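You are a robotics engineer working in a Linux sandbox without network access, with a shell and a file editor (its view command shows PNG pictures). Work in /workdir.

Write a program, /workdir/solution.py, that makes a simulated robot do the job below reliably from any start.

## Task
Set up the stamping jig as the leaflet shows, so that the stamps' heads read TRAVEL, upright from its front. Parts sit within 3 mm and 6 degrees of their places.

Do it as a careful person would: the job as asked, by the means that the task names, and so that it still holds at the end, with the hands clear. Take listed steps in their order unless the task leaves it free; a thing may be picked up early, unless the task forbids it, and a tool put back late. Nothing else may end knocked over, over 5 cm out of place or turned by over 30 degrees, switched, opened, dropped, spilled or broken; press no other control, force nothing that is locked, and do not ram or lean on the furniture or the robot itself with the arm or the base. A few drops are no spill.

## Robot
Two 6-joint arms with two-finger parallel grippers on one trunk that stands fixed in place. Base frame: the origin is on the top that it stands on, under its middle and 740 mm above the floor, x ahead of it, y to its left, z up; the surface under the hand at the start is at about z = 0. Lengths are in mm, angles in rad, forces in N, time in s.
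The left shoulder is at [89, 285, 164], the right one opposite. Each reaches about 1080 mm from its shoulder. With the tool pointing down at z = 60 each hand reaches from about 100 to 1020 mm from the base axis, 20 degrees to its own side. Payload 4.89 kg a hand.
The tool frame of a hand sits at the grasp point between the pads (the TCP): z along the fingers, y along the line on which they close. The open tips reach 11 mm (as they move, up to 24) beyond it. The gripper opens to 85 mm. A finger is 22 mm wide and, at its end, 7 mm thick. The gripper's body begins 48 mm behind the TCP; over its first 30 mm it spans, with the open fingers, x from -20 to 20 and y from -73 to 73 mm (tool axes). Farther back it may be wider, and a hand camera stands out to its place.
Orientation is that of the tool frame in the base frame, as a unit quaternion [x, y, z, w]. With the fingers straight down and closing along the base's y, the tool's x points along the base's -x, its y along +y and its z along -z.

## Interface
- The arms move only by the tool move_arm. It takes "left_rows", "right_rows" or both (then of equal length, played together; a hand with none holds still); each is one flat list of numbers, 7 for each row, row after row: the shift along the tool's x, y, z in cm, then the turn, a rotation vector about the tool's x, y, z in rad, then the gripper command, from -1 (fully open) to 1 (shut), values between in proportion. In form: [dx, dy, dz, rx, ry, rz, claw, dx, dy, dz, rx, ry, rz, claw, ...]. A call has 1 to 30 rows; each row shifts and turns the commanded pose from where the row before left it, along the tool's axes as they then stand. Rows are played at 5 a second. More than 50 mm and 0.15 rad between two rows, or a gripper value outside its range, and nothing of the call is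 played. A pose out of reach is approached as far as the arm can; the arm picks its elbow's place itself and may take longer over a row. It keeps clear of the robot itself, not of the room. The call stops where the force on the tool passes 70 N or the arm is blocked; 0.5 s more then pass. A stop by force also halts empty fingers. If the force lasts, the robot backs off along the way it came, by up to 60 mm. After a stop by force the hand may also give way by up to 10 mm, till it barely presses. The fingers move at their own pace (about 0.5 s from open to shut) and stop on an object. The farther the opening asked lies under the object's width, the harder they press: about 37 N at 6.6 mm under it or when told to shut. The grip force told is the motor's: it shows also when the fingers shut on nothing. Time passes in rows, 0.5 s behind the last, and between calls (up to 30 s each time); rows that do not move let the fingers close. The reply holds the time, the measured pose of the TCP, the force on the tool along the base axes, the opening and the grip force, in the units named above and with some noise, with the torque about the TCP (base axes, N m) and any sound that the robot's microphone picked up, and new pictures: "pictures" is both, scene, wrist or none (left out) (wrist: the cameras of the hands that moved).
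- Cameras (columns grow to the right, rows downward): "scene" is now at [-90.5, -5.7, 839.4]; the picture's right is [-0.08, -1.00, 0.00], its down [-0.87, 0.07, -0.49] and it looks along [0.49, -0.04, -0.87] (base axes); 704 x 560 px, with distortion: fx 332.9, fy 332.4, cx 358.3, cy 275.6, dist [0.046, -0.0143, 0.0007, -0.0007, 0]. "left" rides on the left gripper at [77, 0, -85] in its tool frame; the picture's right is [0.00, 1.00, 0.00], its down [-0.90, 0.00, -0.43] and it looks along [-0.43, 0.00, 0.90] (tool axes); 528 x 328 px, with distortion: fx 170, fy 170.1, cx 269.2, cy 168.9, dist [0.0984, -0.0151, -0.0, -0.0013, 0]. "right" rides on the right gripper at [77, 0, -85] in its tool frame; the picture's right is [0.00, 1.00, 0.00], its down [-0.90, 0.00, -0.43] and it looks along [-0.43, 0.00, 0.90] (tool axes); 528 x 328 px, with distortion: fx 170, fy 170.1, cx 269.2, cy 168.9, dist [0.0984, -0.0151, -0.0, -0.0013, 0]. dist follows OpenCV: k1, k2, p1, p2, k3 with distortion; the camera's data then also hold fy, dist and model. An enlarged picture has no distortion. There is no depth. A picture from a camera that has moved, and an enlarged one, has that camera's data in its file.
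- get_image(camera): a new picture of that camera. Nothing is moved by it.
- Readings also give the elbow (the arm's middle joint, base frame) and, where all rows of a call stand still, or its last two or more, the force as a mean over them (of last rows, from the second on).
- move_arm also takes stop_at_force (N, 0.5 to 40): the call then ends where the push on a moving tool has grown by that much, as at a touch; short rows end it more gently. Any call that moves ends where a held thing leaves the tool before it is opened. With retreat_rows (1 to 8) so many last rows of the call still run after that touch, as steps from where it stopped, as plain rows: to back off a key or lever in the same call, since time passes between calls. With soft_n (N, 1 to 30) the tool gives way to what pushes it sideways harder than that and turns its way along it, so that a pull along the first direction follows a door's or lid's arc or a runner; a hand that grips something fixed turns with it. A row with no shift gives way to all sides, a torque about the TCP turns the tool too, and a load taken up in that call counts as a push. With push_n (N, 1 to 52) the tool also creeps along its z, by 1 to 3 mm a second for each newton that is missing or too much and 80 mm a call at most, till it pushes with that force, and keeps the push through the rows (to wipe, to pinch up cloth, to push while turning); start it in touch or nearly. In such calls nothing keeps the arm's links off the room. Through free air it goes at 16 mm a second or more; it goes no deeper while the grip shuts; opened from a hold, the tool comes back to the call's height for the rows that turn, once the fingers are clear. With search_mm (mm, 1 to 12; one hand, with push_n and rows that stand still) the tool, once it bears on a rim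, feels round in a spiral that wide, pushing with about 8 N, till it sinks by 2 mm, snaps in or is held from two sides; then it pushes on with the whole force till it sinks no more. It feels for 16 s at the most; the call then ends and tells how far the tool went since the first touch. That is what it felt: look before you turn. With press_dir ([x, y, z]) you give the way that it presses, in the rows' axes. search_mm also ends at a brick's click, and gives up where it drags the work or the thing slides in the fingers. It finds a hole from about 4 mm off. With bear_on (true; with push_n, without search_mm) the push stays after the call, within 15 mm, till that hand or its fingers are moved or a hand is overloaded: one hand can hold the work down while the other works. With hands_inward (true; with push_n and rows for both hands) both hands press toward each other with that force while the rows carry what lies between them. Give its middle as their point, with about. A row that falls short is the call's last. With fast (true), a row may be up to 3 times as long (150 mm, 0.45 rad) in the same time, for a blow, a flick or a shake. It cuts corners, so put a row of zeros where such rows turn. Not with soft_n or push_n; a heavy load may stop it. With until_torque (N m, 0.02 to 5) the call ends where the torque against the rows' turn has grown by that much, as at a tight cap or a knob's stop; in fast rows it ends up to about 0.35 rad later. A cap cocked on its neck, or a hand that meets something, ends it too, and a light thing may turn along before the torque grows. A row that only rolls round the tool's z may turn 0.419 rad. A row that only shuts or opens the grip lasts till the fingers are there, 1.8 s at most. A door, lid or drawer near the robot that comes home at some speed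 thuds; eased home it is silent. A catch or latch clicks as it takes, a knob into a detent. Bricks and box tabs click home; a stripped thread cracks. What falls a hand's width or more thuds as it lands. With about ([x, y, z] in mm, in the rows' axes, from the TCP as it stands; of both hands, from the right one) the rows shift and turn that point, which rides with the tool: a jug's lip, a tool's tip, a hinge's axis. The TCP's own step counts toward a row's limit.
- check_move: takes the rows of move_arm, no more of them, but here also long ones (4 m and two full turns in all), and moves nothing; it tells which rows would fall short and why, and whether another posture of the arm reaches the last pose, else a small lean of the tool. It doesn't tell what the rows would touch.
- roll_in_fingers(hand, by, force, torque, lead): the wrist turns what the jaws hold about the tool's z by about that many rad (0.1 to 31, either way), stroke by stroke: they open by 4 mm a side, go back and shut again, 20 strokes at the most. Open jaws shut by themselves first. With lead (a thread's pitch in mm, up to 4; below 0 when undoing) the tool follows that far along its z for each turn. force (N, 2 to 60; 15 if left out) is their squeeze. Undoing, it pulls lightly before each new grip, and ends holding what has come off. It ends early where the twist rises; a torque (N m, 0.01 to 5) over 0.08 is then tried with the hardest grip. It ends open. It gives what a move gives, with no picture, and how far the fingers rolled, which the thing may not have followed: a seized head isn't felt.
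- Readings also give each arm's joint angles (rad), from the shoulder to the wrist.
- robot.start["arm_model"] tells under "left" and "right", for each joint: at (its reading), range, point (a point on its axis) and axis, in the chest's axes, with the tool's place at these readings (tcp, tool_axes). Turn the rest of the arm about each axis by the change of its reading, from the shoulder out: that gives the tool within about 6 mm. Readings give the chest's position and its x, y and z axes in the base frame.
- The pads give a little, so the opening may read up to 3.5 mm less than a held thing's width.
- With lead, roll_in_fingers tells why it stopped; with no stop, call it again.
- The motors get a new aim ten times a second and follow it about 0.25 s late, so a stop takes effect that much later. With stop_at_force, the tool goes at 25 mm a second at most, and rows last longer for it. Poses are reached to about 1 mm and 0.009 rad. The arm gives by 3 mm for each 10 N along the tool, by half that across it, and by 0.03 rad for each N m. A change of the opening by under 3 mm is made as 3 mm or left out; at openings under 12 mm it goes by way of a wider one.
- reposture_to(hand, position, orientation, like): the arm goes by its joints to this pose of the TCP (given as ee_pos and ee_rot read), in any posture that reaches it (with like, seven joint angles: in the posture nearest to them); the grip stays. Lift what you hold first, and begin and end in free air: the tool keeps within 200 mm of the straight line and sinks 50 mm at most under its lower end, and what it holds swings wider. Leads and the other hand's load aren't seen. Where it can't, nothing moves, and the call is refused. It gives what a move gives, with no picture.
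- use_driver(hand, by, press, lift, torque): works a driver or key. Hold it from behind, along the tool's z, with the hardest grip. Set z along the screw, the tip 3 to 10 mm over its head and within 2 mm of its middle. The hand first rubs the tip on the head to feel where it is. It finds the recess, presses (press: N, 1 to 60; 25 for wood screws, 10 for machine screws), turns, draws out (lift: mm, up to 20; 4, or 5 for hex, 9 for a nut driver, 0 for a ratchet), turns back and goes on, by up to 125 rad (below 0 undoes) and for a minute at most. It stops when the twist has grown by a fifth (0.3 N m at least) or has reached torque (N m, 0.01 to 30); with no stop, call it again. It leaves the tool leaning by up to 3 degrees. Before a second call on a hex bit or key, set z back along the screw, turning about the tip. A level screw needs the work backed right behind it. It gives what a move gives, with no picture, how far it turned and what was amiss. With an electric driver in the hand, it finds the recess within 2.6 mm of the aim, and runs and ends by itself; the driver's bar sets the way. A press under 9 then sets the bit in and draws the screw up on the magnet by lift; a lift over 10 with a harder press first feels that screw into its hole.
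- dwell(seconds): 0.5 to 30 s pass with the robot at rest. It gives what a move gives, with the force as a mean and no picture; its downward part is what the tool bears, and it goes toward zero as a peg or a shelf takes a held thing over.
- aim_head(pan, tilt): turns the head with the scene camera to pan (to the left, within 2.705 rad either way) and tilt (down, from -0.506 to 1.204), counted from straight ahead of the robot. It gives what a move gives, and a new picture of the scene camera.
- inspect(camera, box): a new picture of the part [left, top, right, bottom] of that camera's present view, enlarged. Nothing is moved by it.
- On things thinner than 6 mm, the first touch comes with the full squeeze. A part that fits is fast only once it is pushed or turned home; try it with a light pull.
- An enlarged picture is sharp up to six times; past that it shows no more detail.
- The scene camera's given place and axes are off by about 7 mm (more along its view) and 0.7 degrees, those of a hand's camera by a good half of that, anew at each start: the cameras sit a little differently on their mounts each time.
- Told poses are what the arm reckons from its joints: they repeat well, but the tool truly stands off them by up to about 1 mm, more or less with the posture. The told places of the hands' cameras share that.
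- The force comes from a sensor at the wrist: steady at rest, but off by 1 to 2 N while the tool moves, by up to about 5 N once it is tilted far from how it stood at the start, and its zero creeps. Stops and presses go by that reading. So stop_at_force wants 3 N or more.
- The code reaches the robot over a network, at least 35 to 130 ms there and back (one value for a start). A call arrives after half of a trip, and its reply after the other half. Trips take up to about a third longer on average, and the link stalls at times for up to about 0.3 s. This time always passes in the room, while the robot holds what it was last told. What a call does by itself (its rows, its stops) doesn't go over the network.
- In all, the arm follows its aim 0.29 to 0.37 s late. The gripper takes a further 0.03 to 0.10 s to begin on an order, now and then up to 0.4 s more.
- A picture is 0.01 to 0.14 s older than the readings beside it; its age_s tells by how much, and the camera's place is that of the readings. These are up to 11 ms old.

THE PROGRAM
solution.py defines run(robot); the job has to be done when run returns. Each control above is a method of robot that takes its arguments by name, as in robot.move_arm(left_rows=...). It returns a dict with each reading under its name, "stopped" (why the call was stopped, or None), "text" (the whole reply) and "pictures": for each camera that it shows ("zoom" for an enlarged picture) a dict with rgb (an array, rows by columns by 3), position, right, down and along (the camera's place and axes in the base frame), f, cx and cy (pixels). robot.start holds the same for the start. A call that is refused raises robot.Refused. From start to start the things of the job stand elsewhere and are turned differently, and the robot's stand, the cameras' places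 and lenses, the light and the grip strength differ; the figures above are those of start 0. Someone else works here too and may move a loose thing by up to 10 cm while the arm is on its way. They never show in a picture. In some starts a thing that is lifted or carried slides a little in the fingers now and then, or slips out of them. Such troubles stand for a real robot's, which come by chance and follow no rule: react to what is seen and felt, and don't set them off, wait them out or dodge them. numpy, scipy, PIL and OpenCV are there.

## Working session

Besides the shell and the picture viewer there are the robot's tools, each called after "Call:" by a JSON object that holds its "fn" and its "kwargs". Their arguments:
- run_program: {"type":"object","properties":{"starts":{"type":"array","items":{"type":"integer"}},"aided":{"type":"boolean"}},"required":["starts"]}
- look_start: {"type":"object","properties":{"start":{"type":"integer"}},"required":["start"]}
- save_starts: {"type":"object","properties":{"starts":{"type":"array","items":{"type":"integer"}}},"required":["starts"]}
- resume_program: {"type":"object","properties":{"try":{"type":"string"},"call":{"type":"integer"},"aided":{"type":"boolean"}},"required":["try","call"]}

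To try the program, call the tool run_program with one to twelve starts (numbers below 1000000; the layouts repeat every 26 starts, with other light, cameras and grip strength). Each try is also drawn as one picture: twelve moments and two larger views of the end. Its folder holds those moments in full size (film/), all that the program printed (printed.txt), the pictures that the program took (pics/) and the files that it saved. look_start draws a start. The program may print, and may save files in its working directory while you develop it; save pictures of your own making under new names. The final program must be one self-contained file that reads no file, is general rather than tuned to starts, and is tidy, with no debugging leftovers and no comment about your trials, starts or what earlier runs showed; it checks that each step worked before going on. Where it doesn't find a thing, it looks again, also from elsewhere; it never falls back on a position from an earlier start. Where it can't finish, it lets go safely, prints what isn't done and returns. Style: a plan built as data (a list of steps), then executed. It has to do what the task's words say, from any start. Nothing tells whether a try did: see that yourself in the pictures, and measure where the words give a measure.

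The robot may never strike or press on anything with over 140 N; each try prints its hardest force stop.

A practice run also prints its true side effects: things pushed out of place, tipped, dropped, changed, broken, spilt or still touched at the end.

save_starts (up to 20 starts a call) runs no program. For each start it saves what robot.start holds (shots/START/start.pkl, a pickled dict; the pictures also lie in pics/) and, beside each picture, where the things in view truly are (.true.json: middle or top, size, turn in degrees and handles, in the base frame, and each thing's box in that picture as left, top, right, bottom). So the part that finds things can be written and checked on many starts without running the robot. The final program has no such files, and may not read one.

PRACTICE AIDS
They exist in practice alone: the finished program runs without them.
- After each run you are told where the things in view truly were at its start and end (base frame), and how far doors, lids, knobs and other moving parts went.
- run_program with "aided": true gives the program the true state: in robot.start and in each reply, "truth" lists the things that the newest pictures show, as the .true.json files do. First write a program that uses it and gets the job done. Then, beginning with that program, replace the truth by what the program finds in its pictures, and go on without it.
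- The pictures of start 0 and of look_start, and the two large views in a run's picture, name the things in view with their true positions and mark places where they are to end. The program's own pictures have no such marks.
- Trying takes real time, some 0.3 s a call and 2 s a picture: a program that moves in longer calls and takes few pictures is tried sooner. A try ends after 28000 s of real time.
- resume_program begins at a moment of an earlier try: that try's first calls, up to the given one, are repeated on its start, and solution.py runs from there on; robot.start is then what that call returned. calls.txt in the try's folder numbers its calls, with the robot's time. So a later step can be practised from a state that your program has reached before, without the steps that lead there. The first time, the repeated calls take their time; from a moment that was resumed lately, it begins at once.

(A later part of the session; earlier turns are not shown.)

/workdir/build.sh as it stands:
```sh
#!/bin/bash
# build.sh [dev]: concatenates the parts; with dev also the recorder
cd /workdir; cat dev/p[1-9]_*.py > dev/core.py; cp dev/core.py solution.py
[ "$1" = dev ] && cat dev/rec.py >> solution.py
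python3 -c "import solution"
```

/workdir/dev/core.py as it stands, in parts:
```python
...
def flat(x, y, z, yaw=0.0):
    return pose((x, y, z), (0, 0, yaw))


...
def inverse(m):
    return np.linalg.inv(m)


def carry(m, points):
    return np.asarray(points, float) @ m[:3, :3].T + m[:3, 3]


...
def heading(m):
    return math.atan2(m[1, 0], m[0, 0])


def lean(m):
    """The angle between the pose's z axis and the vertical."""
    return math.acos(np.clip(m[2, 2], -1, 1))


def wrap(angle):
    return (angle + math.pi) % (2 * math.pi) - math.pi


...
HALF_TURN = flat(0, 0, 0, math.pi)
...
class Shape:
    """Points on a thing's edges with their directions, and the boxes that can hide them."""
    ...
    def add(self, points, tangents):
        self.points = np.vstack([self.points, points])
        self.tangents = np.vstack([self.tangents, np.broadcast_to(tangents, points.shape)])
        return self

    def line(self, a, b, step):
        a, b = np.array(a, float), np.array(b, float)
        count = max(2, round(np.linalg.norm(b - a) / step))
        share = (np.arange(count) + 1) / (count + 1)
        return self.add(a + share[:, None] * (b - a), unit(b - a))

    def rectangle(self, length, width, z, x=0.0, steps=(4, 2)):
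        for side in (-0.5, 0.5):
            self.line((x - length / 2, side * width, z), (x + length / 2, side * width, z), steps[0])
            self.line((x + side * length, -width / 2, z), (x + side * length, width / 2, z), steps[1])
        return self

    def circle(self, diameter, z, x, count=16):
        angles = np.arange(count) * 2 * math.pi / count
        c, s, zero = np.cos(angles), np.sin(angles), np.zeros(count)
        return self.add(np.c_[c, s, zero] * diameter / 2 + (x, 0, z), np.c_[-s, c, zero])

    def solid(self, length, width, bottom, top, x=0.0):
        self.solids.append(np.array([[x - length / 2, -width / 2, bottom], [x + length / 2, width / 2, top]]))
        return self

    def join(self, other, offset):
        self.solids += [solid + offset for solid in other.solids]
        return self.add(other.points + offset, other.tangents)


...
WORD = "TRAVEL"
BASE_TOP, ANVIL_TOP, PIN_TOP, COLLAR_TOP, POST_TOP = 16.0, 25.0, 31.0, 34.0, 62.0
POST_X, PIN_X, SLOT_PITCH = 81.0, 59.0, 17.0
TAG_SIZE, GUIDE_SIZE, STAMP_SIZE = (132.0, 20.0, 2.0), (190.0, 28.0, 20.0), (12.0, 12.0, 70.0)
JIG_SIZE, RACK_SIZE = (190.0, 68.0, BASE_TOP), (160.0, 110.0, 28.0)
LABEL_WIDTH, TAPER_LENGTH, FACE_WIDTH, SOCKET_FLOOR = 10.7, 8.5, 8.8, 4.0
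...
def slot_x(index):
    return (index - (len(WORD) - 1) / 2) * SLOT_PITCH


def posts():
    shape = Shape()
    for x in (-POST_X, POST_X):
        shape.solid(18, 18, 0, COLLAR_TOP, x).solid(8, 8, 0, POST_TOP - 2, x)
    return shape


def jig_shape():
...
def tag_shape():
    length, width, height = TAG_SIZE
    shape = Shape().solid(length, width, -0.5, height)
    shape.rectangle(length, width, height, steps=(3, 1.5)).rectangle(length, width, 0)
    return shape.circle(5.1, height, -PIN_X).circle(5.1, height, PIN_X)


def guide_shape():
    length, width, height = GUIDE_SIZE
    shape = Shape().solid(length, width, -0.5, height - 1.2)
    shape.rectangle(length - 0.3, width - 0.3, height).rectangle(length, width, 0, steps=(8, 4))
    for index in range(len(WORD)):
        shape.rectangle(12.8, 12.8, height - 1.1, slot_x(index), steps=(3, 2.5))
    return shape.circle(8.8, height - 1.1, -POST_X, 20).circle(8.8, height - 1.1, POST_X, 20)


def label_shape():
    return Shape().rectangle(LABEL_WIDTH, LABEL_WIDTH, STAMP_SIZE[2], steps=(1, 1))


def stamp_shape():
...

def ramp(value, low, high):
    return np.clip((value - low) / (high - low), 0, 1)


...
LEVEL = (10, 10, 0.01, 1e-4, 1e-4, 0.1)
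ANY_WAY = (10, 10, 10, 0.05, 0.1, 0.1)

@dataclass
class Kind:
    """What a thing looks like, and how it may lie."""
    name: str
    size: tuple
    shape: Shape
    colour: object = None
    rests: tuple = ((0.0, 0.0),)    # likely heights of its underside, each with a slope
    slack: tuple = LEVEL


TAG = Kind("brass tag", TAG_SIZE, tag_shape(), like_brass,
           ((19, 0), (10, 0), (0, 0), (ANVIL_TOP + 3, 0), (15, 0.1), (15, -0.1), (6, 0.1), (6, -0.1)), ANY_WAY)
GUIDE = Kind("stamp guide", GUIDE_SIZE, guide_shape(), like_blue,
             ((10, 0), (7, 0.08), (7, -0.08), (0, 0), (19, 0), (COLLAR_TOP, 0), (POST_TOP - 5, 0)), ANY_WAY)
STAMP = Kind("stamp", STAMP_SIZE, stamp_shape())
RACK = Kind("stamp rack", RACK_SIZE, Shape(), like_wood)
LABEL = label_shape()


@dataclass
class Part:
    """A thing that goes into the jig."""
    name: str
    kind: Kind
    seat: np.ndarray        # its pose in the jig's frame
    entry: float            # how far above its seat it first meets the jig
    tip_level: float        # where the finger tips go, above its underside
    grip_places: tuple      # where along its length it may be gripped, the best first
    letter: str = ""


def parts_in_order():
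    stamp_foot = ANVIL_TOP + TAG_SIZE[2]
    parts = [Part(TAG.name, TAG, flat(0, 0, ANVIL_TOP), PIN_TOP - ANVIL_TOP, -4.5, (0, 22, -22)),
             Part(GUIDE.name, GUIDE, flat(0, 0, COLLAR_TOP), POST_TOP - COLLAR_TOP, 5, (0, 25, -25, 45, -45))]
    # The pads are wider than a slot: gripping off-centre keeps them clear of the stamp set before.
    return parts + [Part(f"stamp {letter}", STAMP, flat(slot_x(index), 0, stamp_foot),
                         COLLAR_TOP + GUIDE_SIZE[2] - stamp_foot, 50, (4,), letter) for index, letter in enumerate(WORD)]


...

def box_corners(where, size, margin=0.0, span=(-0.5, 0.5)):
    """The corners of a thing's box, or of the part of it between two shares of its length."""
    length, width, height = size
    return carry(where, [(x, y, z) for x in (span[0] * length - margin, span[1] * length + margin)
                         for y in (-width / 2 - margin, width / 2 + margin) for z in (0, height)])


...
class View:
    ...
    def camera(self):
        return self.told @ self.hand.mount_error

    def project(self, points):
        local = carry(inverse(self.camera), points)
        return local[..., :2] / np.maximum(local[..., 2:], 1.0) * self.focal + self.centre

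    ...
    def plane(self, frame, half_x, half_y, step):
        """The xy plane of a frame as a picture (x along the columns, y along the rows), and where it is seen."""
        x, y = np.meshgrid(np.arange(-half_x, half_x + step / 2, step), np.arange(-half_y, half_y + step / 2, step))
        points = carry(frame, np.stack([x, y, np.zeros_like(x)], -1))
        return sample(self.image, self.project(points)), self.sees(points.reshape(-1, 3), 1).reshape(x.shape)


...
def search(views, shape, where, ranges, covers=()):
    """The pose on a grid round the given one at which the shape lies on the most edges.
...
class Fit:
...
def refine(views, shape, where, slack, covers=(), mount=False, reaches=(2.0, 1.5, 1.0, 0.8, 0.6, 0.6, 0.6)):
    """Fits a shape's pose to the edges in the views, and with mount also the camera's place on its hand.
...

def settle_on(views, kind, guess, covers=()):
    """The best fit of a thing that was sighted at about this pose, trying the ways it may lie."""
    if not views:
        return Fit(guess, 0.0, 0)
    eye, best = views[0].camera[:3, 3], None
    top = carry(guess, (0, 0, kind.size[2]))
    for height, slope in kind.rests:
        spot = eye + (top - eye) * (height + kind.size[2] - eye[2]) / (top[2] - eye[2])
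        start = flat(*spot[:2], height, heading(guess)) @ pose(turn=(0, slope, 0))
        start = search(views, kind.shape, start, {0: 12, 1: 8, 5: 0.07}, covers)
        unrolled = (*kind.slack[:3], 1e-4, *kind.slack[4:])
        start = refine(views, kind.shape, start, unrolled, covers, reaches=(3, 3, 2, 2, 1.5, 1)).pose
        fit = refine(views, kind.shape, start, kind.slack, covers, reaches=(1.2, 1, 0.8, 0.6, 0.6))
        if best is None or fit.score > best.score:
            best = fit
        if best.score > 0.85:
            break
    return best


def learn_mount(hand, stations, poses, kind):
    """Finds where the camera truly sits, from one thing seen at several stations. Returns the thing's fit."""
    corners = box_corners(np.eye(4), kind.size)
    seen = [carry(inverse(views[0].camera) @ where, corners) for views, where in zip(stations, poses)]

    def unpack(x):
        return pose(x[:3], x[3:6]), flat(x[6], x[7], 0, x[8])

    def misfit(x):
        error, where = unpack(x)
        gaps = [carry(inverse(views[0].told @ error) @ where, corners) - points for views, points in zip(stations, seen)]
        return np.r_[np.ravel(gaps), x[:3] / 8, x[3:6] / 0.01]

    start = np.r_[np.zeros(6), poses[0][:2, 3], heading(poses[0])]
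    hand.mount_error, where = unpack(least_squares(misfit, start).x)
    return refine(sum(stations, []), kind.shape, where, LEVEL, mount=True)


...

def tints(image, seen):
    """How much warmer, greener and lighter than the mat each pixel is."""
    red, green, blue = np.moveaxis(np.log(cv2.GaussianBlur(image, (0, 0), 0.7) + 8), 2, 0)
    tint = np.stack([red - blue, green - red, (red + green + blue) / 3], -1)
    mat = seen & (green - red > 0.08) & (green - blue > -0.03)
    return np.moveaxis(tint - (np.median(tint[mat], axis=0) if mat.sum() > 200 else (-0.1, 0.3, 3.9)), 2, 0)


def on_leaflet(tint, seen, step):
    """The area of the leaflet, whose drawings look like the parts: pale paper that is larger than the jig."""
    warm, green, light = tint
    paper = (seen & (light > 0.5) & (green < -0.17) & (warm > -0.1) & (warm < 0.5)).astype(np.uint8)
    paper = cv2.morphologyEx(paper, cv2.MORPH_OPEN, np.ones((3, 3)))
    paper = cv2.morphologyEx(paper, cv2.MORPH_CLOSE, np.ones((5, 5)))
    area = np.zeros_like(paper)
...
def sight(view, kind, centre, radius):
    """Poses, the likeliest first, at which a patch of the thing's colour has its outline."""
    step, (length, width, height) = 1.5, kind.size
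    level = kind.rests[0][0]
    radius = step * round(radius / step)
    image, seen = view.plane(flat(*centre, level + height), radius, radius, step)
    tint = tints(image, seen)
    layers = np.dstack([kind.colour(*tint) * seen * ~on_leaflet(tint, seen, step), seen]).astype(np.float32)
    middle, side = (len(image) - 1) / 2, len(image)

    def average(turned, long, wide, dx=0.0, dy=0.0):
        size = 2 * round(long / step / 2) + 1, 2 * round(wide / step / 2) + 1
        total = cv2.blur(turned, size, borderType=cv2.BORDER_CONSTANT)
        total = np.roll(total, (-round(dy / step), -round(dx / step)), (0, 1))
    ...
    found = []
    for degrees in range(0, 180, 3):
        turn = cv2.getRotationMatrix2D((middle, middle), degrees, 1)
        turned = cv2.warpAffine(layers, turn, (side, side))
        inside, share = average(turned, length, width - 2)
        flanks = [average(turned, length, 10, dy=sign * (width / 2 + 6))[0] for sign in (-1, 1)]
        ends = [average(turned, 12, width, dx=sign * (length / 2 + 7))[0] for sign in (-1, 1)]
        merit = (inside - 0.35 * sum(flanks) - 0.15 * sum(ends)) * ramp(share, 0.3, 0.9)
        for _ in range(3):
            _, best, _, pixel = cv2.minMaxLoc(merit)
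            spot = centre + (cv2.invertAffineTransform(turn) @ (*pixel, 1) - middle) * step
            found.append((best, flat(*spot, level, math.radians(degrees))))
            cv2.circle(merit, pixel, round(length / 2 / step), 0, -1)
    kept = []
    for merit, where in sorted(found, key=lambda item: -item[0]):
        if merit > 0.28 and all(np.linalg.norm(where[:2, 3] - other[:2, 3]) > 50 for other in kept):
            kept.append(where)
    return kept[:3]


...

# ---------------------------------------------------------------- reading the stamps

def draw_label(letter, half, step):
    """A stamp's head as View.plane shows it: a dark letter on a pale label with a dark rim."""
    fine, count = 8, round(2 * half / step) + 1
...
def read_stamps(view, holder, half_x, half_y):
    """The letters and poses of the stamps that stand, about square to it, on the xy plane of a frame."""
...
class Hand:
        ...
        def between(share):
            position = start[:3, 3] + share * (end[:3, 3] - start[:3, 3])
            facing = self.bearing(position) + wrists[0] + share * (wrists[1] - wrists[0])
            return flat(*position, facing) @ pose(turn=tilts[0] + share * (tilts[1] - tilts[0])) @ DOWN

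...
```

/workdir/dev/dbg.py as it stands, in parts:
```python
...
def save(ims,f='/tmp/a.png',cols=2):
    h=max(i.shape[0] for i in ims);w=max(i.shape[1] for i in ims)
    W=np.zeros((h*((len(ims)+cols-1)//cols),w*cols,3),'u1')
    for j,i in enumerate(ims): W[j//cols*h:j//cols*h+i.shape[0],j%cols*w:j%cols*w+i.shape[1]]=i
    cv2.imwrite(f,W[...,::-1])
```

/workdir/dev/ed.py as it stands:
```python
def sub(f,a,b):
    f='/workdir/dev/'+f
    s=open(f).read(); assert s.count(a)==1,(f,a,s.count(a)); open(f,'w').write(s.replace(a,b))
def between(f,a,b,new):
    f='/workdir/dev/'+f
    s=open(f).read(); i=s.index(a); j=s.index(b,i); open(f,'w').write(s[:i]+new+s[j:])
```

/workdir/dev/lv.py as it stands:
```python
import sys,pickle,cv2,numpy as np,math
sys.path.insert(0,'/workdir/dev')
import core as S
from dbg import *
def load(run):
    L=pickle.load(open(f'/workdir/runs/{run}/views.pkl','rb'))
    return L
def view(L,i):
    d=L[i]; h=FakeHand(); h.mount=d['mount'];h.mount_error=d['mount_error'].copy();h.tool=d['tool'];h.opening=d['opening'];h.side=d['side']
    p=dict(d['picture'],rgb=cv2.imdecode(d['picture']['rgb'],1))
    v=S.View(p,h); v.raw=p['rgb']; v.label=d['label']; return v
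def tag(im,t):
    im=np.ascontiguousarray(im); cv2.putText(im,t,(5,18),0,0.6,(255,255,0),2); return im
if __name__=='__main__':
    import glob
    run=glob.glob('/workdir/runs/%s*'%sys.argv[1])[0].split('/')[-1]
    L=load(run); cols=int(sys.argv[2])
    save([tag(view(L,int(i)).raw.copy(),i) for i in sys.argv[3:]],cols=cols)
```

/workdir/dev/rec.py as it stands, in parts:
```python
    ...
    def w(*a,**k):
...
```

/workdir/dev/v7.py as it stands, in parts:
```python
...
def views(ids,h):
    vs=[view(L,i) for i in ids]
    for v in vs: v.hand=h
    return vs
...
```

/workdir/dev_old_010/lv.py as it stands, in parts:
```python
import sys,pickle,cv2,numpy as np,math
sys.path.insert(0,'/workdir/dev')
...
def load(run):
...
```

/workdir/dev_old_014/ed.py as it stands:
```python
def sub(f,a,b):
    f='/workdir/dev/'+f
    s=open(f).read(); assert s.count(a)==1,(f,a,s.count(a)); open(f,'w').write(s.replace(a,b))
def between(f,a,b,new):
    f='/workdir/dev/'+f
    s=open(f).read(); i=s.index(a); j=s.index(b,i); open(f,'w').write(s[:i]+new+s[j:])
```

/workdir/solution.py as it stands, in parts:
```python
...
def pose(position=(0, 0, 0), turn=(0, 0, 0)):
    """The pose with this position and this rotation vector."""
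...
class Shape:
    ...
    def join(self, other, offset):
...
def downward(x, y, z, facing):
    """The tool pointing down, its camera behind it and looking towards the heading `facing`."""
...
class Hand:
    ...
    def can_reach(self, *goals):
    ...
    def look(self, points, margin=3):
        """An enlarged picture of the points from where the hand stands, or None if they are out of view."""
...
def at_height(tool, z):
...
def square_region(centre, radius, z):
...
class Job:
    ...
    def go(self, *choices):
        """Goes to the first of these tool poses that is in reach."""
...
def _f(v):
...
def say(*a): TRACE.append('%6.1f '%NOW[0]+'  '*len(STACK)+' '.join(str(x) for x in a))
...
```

View /tmp/a.png

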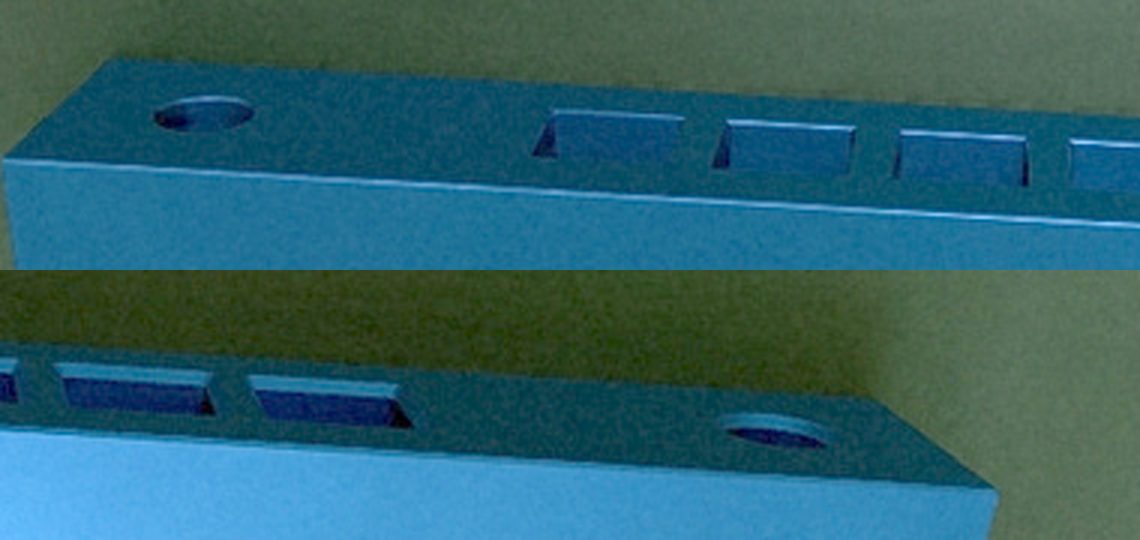

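```bash
cd /workdir && cat > dev/exp2.py <<'E'

def _exp(job):
    h=job.hand
    job.go(downward(250,0,250,0))
    job.go(downward(200,0,280,0)); say('survey',_f(h.look(square_region((120,0),300,0))))
    for x,y in [(x,y) for x in (50,110,170) for y in (-130,-30,70,170)]+[(400,-400),(340,-330)]:
        out=[]
        for f in range(0,360,45):
            t=downward(x,y,30,math.radians(f)); up=lambda m:at_height(m,150)
            a=h.can_reach(up(t),t)
            res=''
            for turn,z in (((0,0.8,0),27),((0,-0.8,0),70),((0.85,0,0),35),((-0.85,0,0),35)):
                m=at_height(t@pose(turn=turn),z)
                res+='x' if a and h.can_reach(up(t),up(m),m) else '.'
            out.append(('v' if a else '.')+res)
        say('reach',x,y,' '.join(out))
    t=downward(0,0,0,0)
    for turn in ((0,0.8,0),(0.85,0,0)): say('reach axes',turn,'back',-(t@pose(turn=turn))[:3,2].round(2),'cam',(t@pose(turn=turn))[:3,0].round(2))
def build_plan():
    return [("a", Job.prepare, ()),("c",_exp,())]
E
./build.sh dev && cat dev/exp2.py >> solution.py && python3 -c "import solution" && echo ok
```

```text
ok
```

Call:
{"fn": "run_program", "kwargs": {"starts": [0]}}

```text
start 0: the program ran to its end; ended at 70 s after 496 calls; force stops 0; side effects: none; picture: runs/017_start0/film.png
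truly, at the start (base frame, mm): stamping jig middle [241.0, -8.0, 31.0], turned 140.0 degrees; long brass tag middle [225.0, -240.0, 20.0], turned -101.0 degrees; stamp guide middle [297.0, -254.0, 20.0], turned -101.0 degrees; letter e stamp middle [230.0, 257.0, 39.0], turned -90.0 degrees; letter a stamp middle [230.0, 181.0, 39.0], turned 0.0 degrees; letter l stamp middle [290.0, 257.0, 39.0], turned -90.0 degrees; letter r stamp middle [290.0, 219.0, 39.0], turned -180.0 degrees; letter v stamp middle [290.0, 181.0, 39.0], turned -90.0 degrees; letter t stamp middle [290.0, 143.0, 39.0], turned -90.0 degrees; stamping jig leaflet middle [484.0, -27.0, 133.0], turned -91.0 degrees; copper wire spool middle [575.0, 575.0, 24.0], turned 90.0 degrees; brass wire spool middle [560.0, 660.0, 24.0], turned 90.0 degrees; letter k stamp middle [230.0, 219.0, 39.0], turned -90.0 degrees; stamp rack middle [260.0, 200.0, 14.0], turned -90.0 degrees; duster middle [218.0, 499.0, 23.0], its own corners [[254.0, 523.0, 1.0], [197.0, 582.0, 1.0], [240.0, 588.0, 28.0], [169.0, 419.0, 1.0]], 18% lying open; jig parts board middle [262.0, -247.0, 10.0], turned -101.0 degrees
truly, at the end (base frame, mm): stamping jig middle [241.0, -8.0, 31.0], turned 140.0 degrees; long brass tag middle [225.0, -240.0, 20.0], turned -101.0 degrees; stamp guide middle [297.0, -254.0, 20.0], turned -101.0 degrees; letter e stamp middle [230.0, 257.0, 39.0], turned -90.0 degrees; letter a stamp middle [230.0, 181.0, 39.0], turned 0.0 degrees; letter l stamp middle [290.0, 257.0, 39.0], turned -90.0 degrees; letter r stamp middle [290.0, 219.0, 39.0], turned -180.0 degrees; letter v stamp middle [290.0, 181.0, 39.0], turned -90.0 degrees; letter t stamp middle [290.0, 143.0, 39.0], turned -90.0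 degrees; letter f stamp middle [230.0, 143.0, 39.0], turned -90.0 degrees; letter k stamp middle [230.0, 219.0, 39.0], turned -90.0 degrees; stamp rack middle [260.0, 200.0, 14.0], turned -90.0 degrees; stamping jig leaflet middle [484.0, -27.0, 133.0], turned -91.0 degrees; jig parts board middle [262.0, -247.0, 10.0], turned -101.0 degrees
The jig is set up and reads TRAVEL.
```

```bash
cd /workdir && grep reach runs/017_start0/trace.txt | cut -c8-; python3 dev/lv.py 017 1 0
```

```text
reach 50 -130 vxx.. vx... v..xx v...x vxx.. v.x.. v.xx. v..x.
reach 50 -30 ..... ..... ..... ..... ..... ..... ..... .....
reach 50 70 ..... ..... v...x ..... ..... v.xx. v.xx. .....
reach 50 170 vx..x vx.xx v.x.x vxx.x v.xx. v.xxx ..... vxxx.
reach 110 -130 vxxx. vx... vx.xx v.x.x vxx.x ..... v.xx. v..x.
reach 110 -30 vx.x. vxx.x v...x v.xxx v.x.x v.x.. v.xx. vx.x.
reach 110 70 vx.x. vx.xx vxx.x vxx.x v.xxx v.x.x vxxx. vxxx.
reach 110 170 vx..x vx.xx v.x.x vxx.x v.xx. v.xxx vx.x. vxxx.
reach 170 -130 vxxx. vx..x vx.xx vxx.x vxx.x ..... v.xxx vxxx.
reach 170 -30 vx.x. vxx.x vx..x vxxxx v.x.x ..... v.xx. vxxxx
reach 170 70 vx.xx vxxxx vxx.x vxxxx v.xxx vxx.x vxxx. vxxxx
reach 170 170 vx.xx vx.xx vxx.x vxx.x v.xxx v.xxx vxxx. vxxx.
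reach 400 -400 vx.xx vx..x vxx.x v.x.x v.xx. v.xx. vxxx. vx.x.
reach 340 -330 vx.xx vx..x vxx.x v.x.x ..... v.xx. vxxx. vx.x.
reach axes (0, 0.8, 0) back [ 0.72 -0.    0.7 ] cam [-0.7   0.    0.72]
reach axes (0.85, 0, 0) back [-0.    0.75  0.66] cam [-1.  0. -0.]
```

View /tmp/a.png

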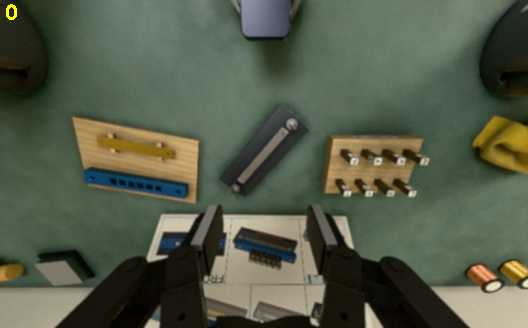

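```bash
cd /workdir/dev && python3 - <<'E'
from ed import *
f='p1_geometry.py'
sub(f,'''    def join(self, other, offset):
        self.solids += [solid + offset for solid in other.solids]
        return self.add(other.points + offset, other.tangents)
''','''    def join(self, other, where):
        """Adds another shape at a pose that is square to the axes."""
        self.solids += [np.sort(carry(where, solid), axis=0) for solid in other.solids]
        return self.add(carry(where, other.points), other.tangents @ where[:3, :3].T)
''')
sub(f,'''def wrap(angle):''','''def on_ray(eye, point, z):
    """Where the line of sight from the eye through the point is at this height."""
    return eye + (point - eye) * (z - eye[2]) / (point[2] - eye[2])


def wrap(angle):''')
f='p2_things.py'
between(f,'def guide_shape():','def label_shape','''def guide_openings(z):
    shape = Shape().circle(8.8, z, -POST_X, 20).circle(8.8, z, POST_X, 20)
    for index in range(len(WORD)):
        shape.rectangle(12.8, 12.8, z, slot_x(index), steps=(3, 2.5))
    return shape


def guide_shape():
    length, width, height = GUIDE_SIZE
    shape = guide_openings(height - 1.1).solid(length, width, -0.5, height - 1.2)
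    return shape.rectangle(length - 0.3, width - 0.3, height).rectangle(length, width, 0, steps=(8, 4))


def tipped_guide_shape():
    """The guide on one of its long sides, the slots looking along y."""
    length, height, width = GUIDE_SIZE
    shape = Shape().solid(length, width - 1.7, -0.5, height)
    shape.rectangle(length - 0.3, width - 0.3, height, steps=(4, 1)).rectangle(length, width, 0, steps=(8, 2))
    for side in (-1, 1):
        shape.join(guide_openings(0), pose((0, side * (width / 2 - 0.8), height / 2), (math.pi / 2, 0, 0)))
    return shape


''')
sub(f,'''def ramp(value''','''def lying_stamp_shape():
    """A stamp on its side, the head towards +x."""
    width, _, length = STAMP_SIZE
    shape = Shape().solid(length - TAPER_LENGTH, width, -0.5, width, TAPER_LENGTH / 2)
    shape.solid(length, FACE_WIDTH, -0.5, (width + FACE_WIDTH) / 2)
    for z in (0, width):
        shape.rectangle(length - TAPER_LENGTH, width - 0.2, z, TAPER_LENGTH / 2, steps=(2.5, 1))
    for y, z in itertools.product((-0.5, 0.5), repeat=2):
        tip = (-length / 2, y * FACE_WIDTH, width / 2 + z * FACE_WIDTH)
        shape.line(tip, (TAPER_LENGTH - length / 2, y * width, width / 2 + z * width), 1)
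        shape.line(tip, (-length / 2, 0, tip[2]), 1)
    return shape


def ramp(value''')
between(f,'@dataclass\nclass Kind','def box_corners','''@dataclass
class Kind:
    """What a thing looks like, how it may lie and where it is gripped."""
    name: str
    size: tuple
    shape: Shape
    colour: object = None
    slack: tuple = LEVEL
    rests: tuple = ((0, 0, 0),)     # likely heights of its underside, each with a slope and a roll
    aliases: tuple = ()             # changes of its pose after which it looks nearly the same
    tip_level: float = 0.0          # where the finger tips go, above its underside
    grip_places: tuple = (0,)       # where along its length it may be gripped, the best first


def level(*heights):
    return [(height, 0, 0) for height in heights]


def sloping(height, slope, roll=0.0):
    return sorted({(height, i * slope, j * roll) for i in (-1, 1) for j in (-1, 1)})


NEXT_SLOTS = (flat(SLOT_PITCH, 0, 0), flat(-SLOT_PITCH, 0, 0))
TAG = Kind("brass tag", TAG_SIZE, tag_shape(), like_brass, ANY_WAY,
           (*level(19, 10, 0, ANVIL_TOP + 3), *sloping(15, 0.1), *sloping(6, 0.1), *sloping(30, 0.3)),
           tip_level=-4.5, grip_places=(0, 22, -22, 40, -40))
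GUIDE = Kind("stamp guide", GUIDE_SIZE, guide_shape(), like_blue, ANY_WAY,
             (*level(10), *sloping(7, 0.08), *level(0, 19), *sloping(6, 0, 0.3), *sloping(6, 0, 0.6),
              *level(COLLAR_TOP, POST_TOP - 5), *sloping(25, 0.25)),
             NEXT_SLOTS, tip_level=5, grip_places=(0, 25, -25, 45, -45))
TIPPED_GUIDE = Kind("stamp guide", (190.0, 20.0, 28.0), tipped_guide_shape(), like_blue, ANY_WAY,
                    (*level(0, 10), *sloping(7, 0.08), *sloping(4, 0, 0.45), *level(20), *sloping(25, 0.25)),
                    NEXT_SLOTS, tip_level=19, grip_places=(0, 25, -25, 45, -45))
# The pads are wider than a slot: gripping off-centre keeps them clear of the stamp set before.
STAMP = Kind("stamp", STAMP_SIZE, stamp_shape(), None, ANY_WAY, tip_level=50, grip_places=(4,))
LYING_STAMP = Kind("stamp", (70.0, 12.0, 12.0), lying_stamp_shape(), like_steel, ANY_WAY,
                   (*level(14, 0, RACK_SIZE[2], 54), *sloping(9, 0.28), *sloping(17, 0.55), *sloping(40, 0.45)),
                   (HALF_TURN,), tip_level=2.5, grip_places=(0, 12, -12, 24, -24))
RACK = Kind("stamp rack", RACK_SIZE, Shape(), like_wood)
LABEL = label_shape()


@dataclass
class Part:
    """A thing that goes into the jig."""
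    name: str
    kind: Kind
    fallen: Kind            # what it is once it has fallen over, if it can
    seat: np.ndarray        # its pose in the jig's frame
    entry: float            # how far above its seat it first meets the jig
    letter: str = ""


def parts_in_order():
    foot = ANVIL_TOP + TAG_SIZE[2]
    return [Part(TAG.name, TAG, None, flat(0, 0, ANVIL_TOP), PIN_TOP - ANVIL_TOP),
            Part(GUIDE.name, GUIDE, TIPPED_GUIDE, flat(0, 0, COLLAR_TOP), POST_TOP - COLLAR_TOP),
            *(Part(f"stamp {letter}", STAMP, LYING_STAMP, flat(slot_x(index), 0, foot),
                   COLLAR_TOP + GUIDE_SIZE[2] - foot, letter) for index, letter in enumerate(WORD))]


def jig_kind(fitted):
    """The jig as it looks with these parts in it. Once the guide is on, the guide stands for it."""
    guided = any(part.kind is GUIDE for part in fitted)
    shape = posts().join(GUIDE.shape, flat(0, 0, COLLAR_TOP)) if guided else jig_shape()
    for part in fitted:
        if part.kind is not GUIDE:
            length, width, height = part.kind.size
            x, _, z = part.seat[:3, 3]
            shape.solid(length + 2, width + 2, z - 1, z + height, x)
    if guided:
        return Kind("jig", (*GUIDE_SIZE[:2], COLLAR_TOP + GUIDE_SIZE[2]), shape, like_blue, aliases=NEXT_SLOTS)
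    return Kind("jig", JIG_SIZE, shape, like_steel)


''')
f='p4_find.py'
between(f,'def settle_on','def learn_mount','''def settle_on(views, kind, guess, covers=()):
    """The best fit of a thing that was sighted at about this pose, trying the ways it may lie."""
    best = Fit(guess, 0.0, 0)
    if not views:
        return best

    def fit_from(start):
        start = search(views, kind.shape, start, {0: 12, 1: 8, 5: max(0.07, 9 / kind.size[0])}, covers)
        unrolled = (*kind.slack[:3], 1e-4, *kind.slack[4:])
        start = refine(views, kind.shape, start, unrolled, covers, reaches=(3, 3, 2, 2, 1.5, 1)).pose
        return refine(views, kind.shape, start, kind.slack, covers, reaches=(1.5, 1.2, 1, 0.8, 0.6, 0.6))

    eye, half = views[0].camera[:3, 3], kind.size[2] / 2
    for height, slope, roll in kind.rests:
        spot = on_ray(eye, carry(guess, (0, 0, 2 * half)), height + 2 * half)
        start = flat(*spot[:2], height + half, heading(guess)) @ pose(turn=(roll, slope, 0)) @ flat(0, 0, -half)
        best = max(best, fit_from(start), key=merit_of)
        if best.score > 0.85:
            break
    for alias in kind.aliases * (best.score > 0.4):
        best = max(best, refine(views, kind.shape, best.pose @ alias, kind.slack, covers), key=merit_of)
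    return best


def merit_of(fit):
    return fit.score * (fit.count > 50 and lean(fit.pose) < 0.85)


''')
sub(f,'''    level = kind.rests[0][0]
    radius = step * round(radius / step)
    image, seen = view.plane(flat(*centre, level + height), radius, radius, step)''','''    floor = kind.rests[0][0]
    radius = step * round(radius / step)
    image, seen = view.plane(flat(*centre, floor + height), radius, radius, step)''')
sub(f,"found.append((best, flat(*spot, level, math.radians(degrees))))","found.append((best, flat(*spot, floor, math.radians(degrees))))")
E
cd /workdir && cat dev/p[1-9]_*.py > dev/core.py && cat > dev/t20.py <<'E'
import sys,time; sys.path.insert(0,'/workdir/dev')
from lv import *
from scipy.spatial.transform import Rotation
def fm(m): return '[%.1f %.1f %.1f | %.1f %.1f %.1f]'%(*m[:3,3],*Rotation.from_matrix(m[:3,:3]).as_euler('ZYX',degrees=True))
def P(x,y,z,yaw): return S.flat(x,y,z,math.radians(yaw))
if __name__=='__main__':
  for run,ids,g in [('014_start12',(37,38),P(331.4,-265.1,10,75)),('014_start12',(44,45),P(335.7,-267.9,10,75)),('014_start12',(48,49),P(334.1,-263.5,10,75)),
    ('014_start5',(69,70),P(333.3,-289.7,10,117)),('014_start5',(74,75),P(362,-250,10,105)),('014_start5',(77,78),P(366.1,-263.1,10,105)),('014_start5',(88,89),P(369.3,-264.1,10,105)),('014_start5',(96,97),P(369.1,-260.1,10,105)),
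    ('014_start5',(79,80),P(339.4,-173.5,10,108)),('016_start6',(26,27),P(303,-397,10,86)),('016_start6',(28,29),P(295,-397,10,86))]:
    L=load(run); V=[view(L,i) for i in ids]; out=''
    for k in (S.GUIDE,S.TIPPED_GUIDE):
        t=time.time(); f=S.settle_on(V,k,g); out+='  %s %.2f n%d %.1fs'%(fm(f.pose),f.score,f.count,time.time()-t)
    print(run[4:],ids,out)
  L=load('014_start24');V=[view(L,85),view(L,86)]
  f=S.settle_on(V,S.jig_kind(S.parts_in_order()),P(238.3,124.7,0,63));print(fm(f.pose),f.score)
E
python3 dev/t20.py
```

```text
start12 (37, 38)   [329.9 -263.6 7.2 | 74.9 -0.1 32.3] 0.93 n417 0.8s  [360.2 -271.5 -31.9 | 74.8 0.3 -22.7] 0.82 n439 0.8s
start12 (44, 45)   [329.8 -263.5 6.8 | 75.0 -0.7 32.3] 0.98 n446 0.8s  [335.9 -267.1 51.9 | 75.1 -3.7 0.6] 0.80 n428 0.8s
start12 (48, 49)   [330.0 -263.8 6.3 | 74.9 0.2 32.4] 0.98 n445 0.8s  [340.3 -263.1 9.5 | 75.5 -4.1 -3.6] 0.85 n459 0.2s
start5 (69, 70)   [331.7 -287.7 9.0 | 118.7 -4.3 5.3] 0.99 n356 0.1s  [334.8 -287.3 -9.1 | 117.5 4.3 -6.4] 0.80 n384 0.7s
start5 (74, 75)   [330.1 -243.3 77.5 | 106.1 -0.7 -0.5] 0.42 n250 0.9s  [372.6 -262.5 0.7 | 105.5 0.3 -1.0] 0.85 n345 0.1s
start5 (77, 78)   [386.3 -257.0 -7.6 | 104.1 3.6 -37.0] 0.42 n427 1.1s  [371.1 -262.2 1.5 | 106.1 -1.1 -0.6] 0.88 n436 0.1s
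start5 (88, 89)   [382.1 -258.9 3.9 | 105.9 -0.8 -33.9] 0.50 n424 1.1s  [371.9 -262.1 0.7 | 105.6 0.0 1.7] 0.90 n449 0.1s
start5 (96, 97)   [376.0 -262.1 1.3 | 105.5 3.4 -2.5] 0.49 n452 1.2s  [370.3 -260.9 1.7 | 105.7 -0.9 -0.1] 0.94 n467 0.1s
start5 (79, 80)   [349.4 -167.3 2.2 | 105.4 0.7 -19.3] 0.27 n434 1.1s  [363.4 -165.4 -13.7 | 109.3 -8.6 -25.4] 0.52 n455 0.9s
start6 (26, 27)   [303.1 -396.3 8.4 | 85.2 2.1 0.0] 0.40 n312 0.9s  [299.1 -396.9 0.2 | 86.0 0.2 -0.0] 0.91 n376 0.1s
start6 (28, 29)   [291.5 -388.3 -10.8 | 86.1 0.2 17.7] 0.46 n327 1.1s  [299.1 -397.1 -0.2 | 86.2 0.1 0.6] 0.80 n370 0.8s
[251.5 144.8 -0.0 | 61.0 0.0 -0.0] 0.9663865546218487
```

```bash
cd /workdir && cat > dev/t21.py <<'E'
from t20 import *
ims=[]
for run,ids,g in [('014_start5',(74,75),P(362,-250,10,105)),('014_start5',(77,78),P(366.1,-263.1,10,105)),('014_start5',(88,89),P(369.3,-264.1,10,105)),('016_start6',(26,27),P(303,-397,10,86)),('016_start6',(28,29),P(295,-397,10,86)),('016_start2',(32,33),P(274,-400,10,83))]:
    L=load(run); V=[view(L,i) for i in ids]
    f=S.settle_on(V,S.TIPPED_GUIDE,g); w=f.pose
    e=S.carry(S.inverse(w),V[0].camera[:3,3]); side=np.sign(e[1])
    pat=[]
    for v in V:
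        for k in range(6):
            im,seen=v.plane(w@S.pose((S.slot_x(k),side*10,14),(math.pi/2,0,0)),10,14,0.1)
            if seen.all(): pat.append(im)
    if not pat: continue
    m=np.mean(pat,0); print(run,ids,f.score,e.round(),len(pat))
    g=m[...,2]; prof=g[:,60:140].mean(1); print(' '.join('%d'%x for x in prof[40:110:3]))
    m=np.clip((m/m.max())**0.6*255,0,255).astype('u1')[::-1].copy()
    for z in (6.4,7.5,-6.4,-7.5): cv2.line(m,(0,int(140+z*10)),(12,int(140+z*10)),(255,0,0)); cv2.line(m,(int(100+z*10),280),(int(100+z*10),268),(255,0,0))
    ims.append(m)
save(ims,cols=6)
E
python3 dev/t21.py
```

```text
014_start5 (74, 75) 0.8521739130434782 [ 48.  96. 219.] 7
49 51 52 54 56 59 62 66 71 76 81 87 91 95 97 97 95 92 88 84 80 76 73 71
014_start5 (77, 78) 0.8830275229357798 [ 67. 129. 359.] 10
60 61 61 61 62 63 65 67 71 76 83 91 101 110 118 123 126 125 121 115 108 102 96 92
014_start5 (88, 89) 0.8953229398663697 [-94. 116. 356.] 9
56 56 55 55 55 55 56 57 58 59 60 61 62 64 67 71 76 83 92 102 113 124 134 142
016_start6 (26, 27) 0.9069148936170213 [ -8.  92. 223.] 7
46 46 46 46 47 47 47 48 49 51 55 61 70 82 94 105 111 109 101 91 81 73 68 65
016_start6 (28, 29) 0.8027027027027027 [ -1. -63. 224.] 7
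28 29 31 35 39 44 49 55 60 65 69 72 74 76 76 77 77 77 76 75 74 71 67 61
016_start2 (32, 33) 0.7628032345013477 [-25. -17. 234.] 7
17 17 17 17 17 17 17 17 17 17 17 17 17 17 17 17 17 17 17 17 17 17 17 17
```

View /tmp/a.png

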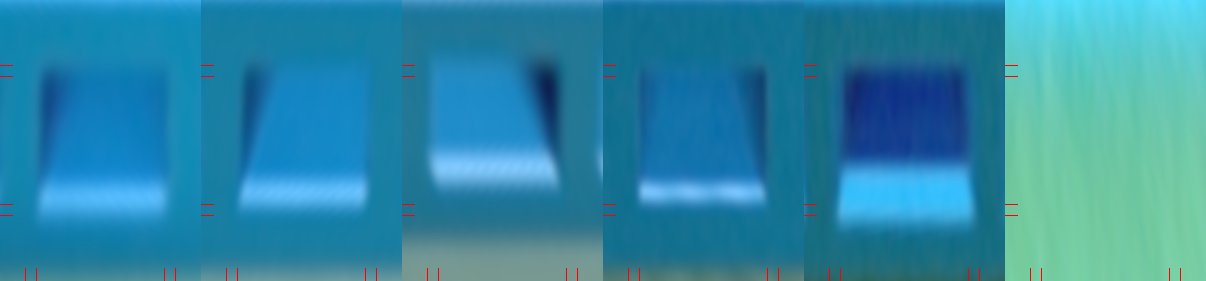

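```bash
cd /workdir/dev && python3 - <<'E'
from ed import *
f='p4_find.py'
sub(f,'''def tints(image, seen):
    """How much warmer, greener and lighter than the mat each pixel is."""
    red, green, blue = np.moveaxis(np.log(cv2.GaussianBlur(image, (0, 0), 0.7) + 8), 2, 0)
    tint = np.stack([red - blue, green - red, (red + green + blue) / 3], -1)
    mat = seen & (green - red > 0.08) & (green - blue > -0.03)
    return np.moveaxis(tint - (np.median(tint[mat], axis=0) if mat.sum() > 200 else (-0.1, 0.3, 3.9)), 2, 0)
''','''def tints(image, seen):
    """How much warmer, greener and lighter than the mat each pixel is."""
    red, green, blue = np.moveaxis(np.log(cv2.GaussianBlur(image, (0, 0), 0.7) + 8), 2, 0)
    tint = np.stack([red - blue, green - red, (red + green + blue) / 3], -1)
    mat = seen & (green - red > 0.08) & (green - blue > -0.03)
    return np.moveaxis(tint - (np.median(tint[mat], axis=0) if mat.sum() > 200 else (-0.1, 0.3, 3.9)), 2, 0)


def is_bare(view, frame, half_x, half_y):
    """Whether the view shows nothing but mat on a rectangle round the frame's origin."""
    image, seen = view.plane(frame, half_x, half_y, 4.0)
    red, green, blue = np.moveaxis(np.log(cv2.blur(image, (3, 3)) + 8), 2, 0)
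    return np.mean(seen & (green - red > 0.05) & (green - blue > -0.1)) > 0.99
''')
sub(f,'''        for _ in range(3):
            _, best, _, pixel = cv2.minMaxLoc(merit)''','''        for _ in range(count):
            _, best, _, pixel = cv2.minMaxLoc(merit)''')
sub(f,'''    floor = kind.rests[0][0]
''','''    floor, count = kind.rests[0][0], 3 if length > 100 else 10
''')
sub(f,'''        if merit > 0.28 and all(np.linalg.norm(where[:2, 3] - other[:2, 3]) > 50 for other in kept):
            kept.append(where)
    return kept[:3]
''','''        if merit > 0.28 and all(np.linalg.norm(where[:2, 3] - other[:2, 3]) > min(50, length / 3) for other in kept):
            kept.append(where)
    return kept[:count]


def pale_spots(view, centre, radius):
    """Points at the height of a stamp's head where something as small and pale as its label shows."""
    radius, height = round(radius), STAMP_SIZE[2] + BASE_TOP
    image, seen = view.plane(flat(*centre, height), radius, radius, 1.0)
    pale = cv2.morphologyEx(np.log(image.min(2) + 8), cv2.MORPH_CLOSE, np.ones((5, 5)))
    small, large = (cv2.morphologyEx(pale, cv2.MORPH_OPEN, np.ones((side, side))) for side in (5, 19))
    merit = cv2.blur(small - large, (9, 9)) * (seen & ~on_leaflet(tints(image, seen), seen, 1.0))
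    spots = []
    while len(spots) < 12:
        _, best, _, pixel = cv2.minMaxLoc(merit)
        if best < 0.25:
            break
        cv2.circle(merit, pixel, 13, 0, -1)
        spots.append(np.array([*(np.array(pixel) - radius + centre), height]))
    return spots
''')
sub(f,'''

# ---------------------------------------------------------------- reading the stamps
''','''

def bevel_width(views, guide, side):
    """How wide the lit bevel under the slots looks on one face of the tipped guide. On its top it is wider."""
    patches = [view.plane(guide @ pose((slot_x(index), side * 10, 10), (math.pi / 2, 0, 0)), 4, 7, 0.1)
               for view in views for index in range(len(WORD))]
    profiles = [image.mean((1, 2)) for image, seen in patches if seen.all()]
    if not profiles:
        return 0.0
    profile = np.mean(profiles, axis=0)
    around = max(np.median(profile[:20]), np.median(profile[-30:]))
    return 0.1 * float(np.sum(profile > (around + profile.max()) / 2))


# ---------------------------------------------------------------- reading the stamps
''')
open('/workdir/dev/p4_find.py','a').write('''

def standing_stamp(view, letter, spot):
    """The pose of the stamp with this letter, if its head lies on the line of sight through the spot; or None."""
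    fits = []
    for floor, degrees in itertools.product(range(0, 60, 11), range(0, 90, 15)):
        head = on_ray(view.camera[:3, 3], spot, floor + STAMP_SIZE[2])
        where = read_stamps(view, flat(*head[:2], floor, math.radians(degrees)), 10, 10).get(letter)
        if where is not None:
            fits.append(refine([view], STAMP.shape, where, (10, 10, 5, 0.03, 0.03, 0.1)))
    return max(fits, key=lambda fit: fit.score).pose if fits else None
''')
E
cd /workdir && cat dev/p[1-9]_*.py > dev/core.py && cat > dev/t22.py <<'E'
from t20 import *
ims=[]
for run,i,c,r in [('016_start6',39,(336,99),130),('016_start6',41,(280,248),130),('016_start6',45,(290,240),230),('016_start2',45,(284,50),130),('016_start2',47,(228,199),130),('016_start2',50,(290,0),230)]:
    L=load(run); v=view(L,i); im=v.raw.copy()
    for k,p in enumerate(S.pale_spots(v,np.array(c),r)):
        u=v.project(p).astype(int); cv2.circle(im,tuple(u),12,(255,0,0),1); cv2.putText(im,str(k),tuple(u+10),0,0.4,(255,0,0))
    for k,w in enumerate(S.sight(v,S.LYING_STAMP,np.array(c,float),r+60)):
        u=v.project(S.carry(w,[(-35,0,12),(35,0,12)])).astype(int); cv2.line(im,tuple(u[0]),tuple(u[1]),(255,255,0)); cv2.putText(im,str(k),tuple(u[0]),0,0.4,(255,255,0))
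    ims.append(im)
save(ims,cols=3)
L=load('017_start0'); v=view(L,0)
for x in (80,110,140,170): print(x,''.join('x' if S.is_bare(v,S.flat(x,y,0),30,30) else '.' for y in range(-300,400,20)))
E
python3 dev/t22.py
```

```text
80 xxxxxxxxxxxxxxxxxxxxxxxxxxxxxxxxx..
110 xxxxxxxxxxxxxxxxxxxxxxxxxxxxxxxxx..
140 xxxxxxxxxxxxxxxxxxxxxxxxxxxxxxxxxx.
170 .......xxxxxxxx.....xxxxxxxxxxxxxx.
```

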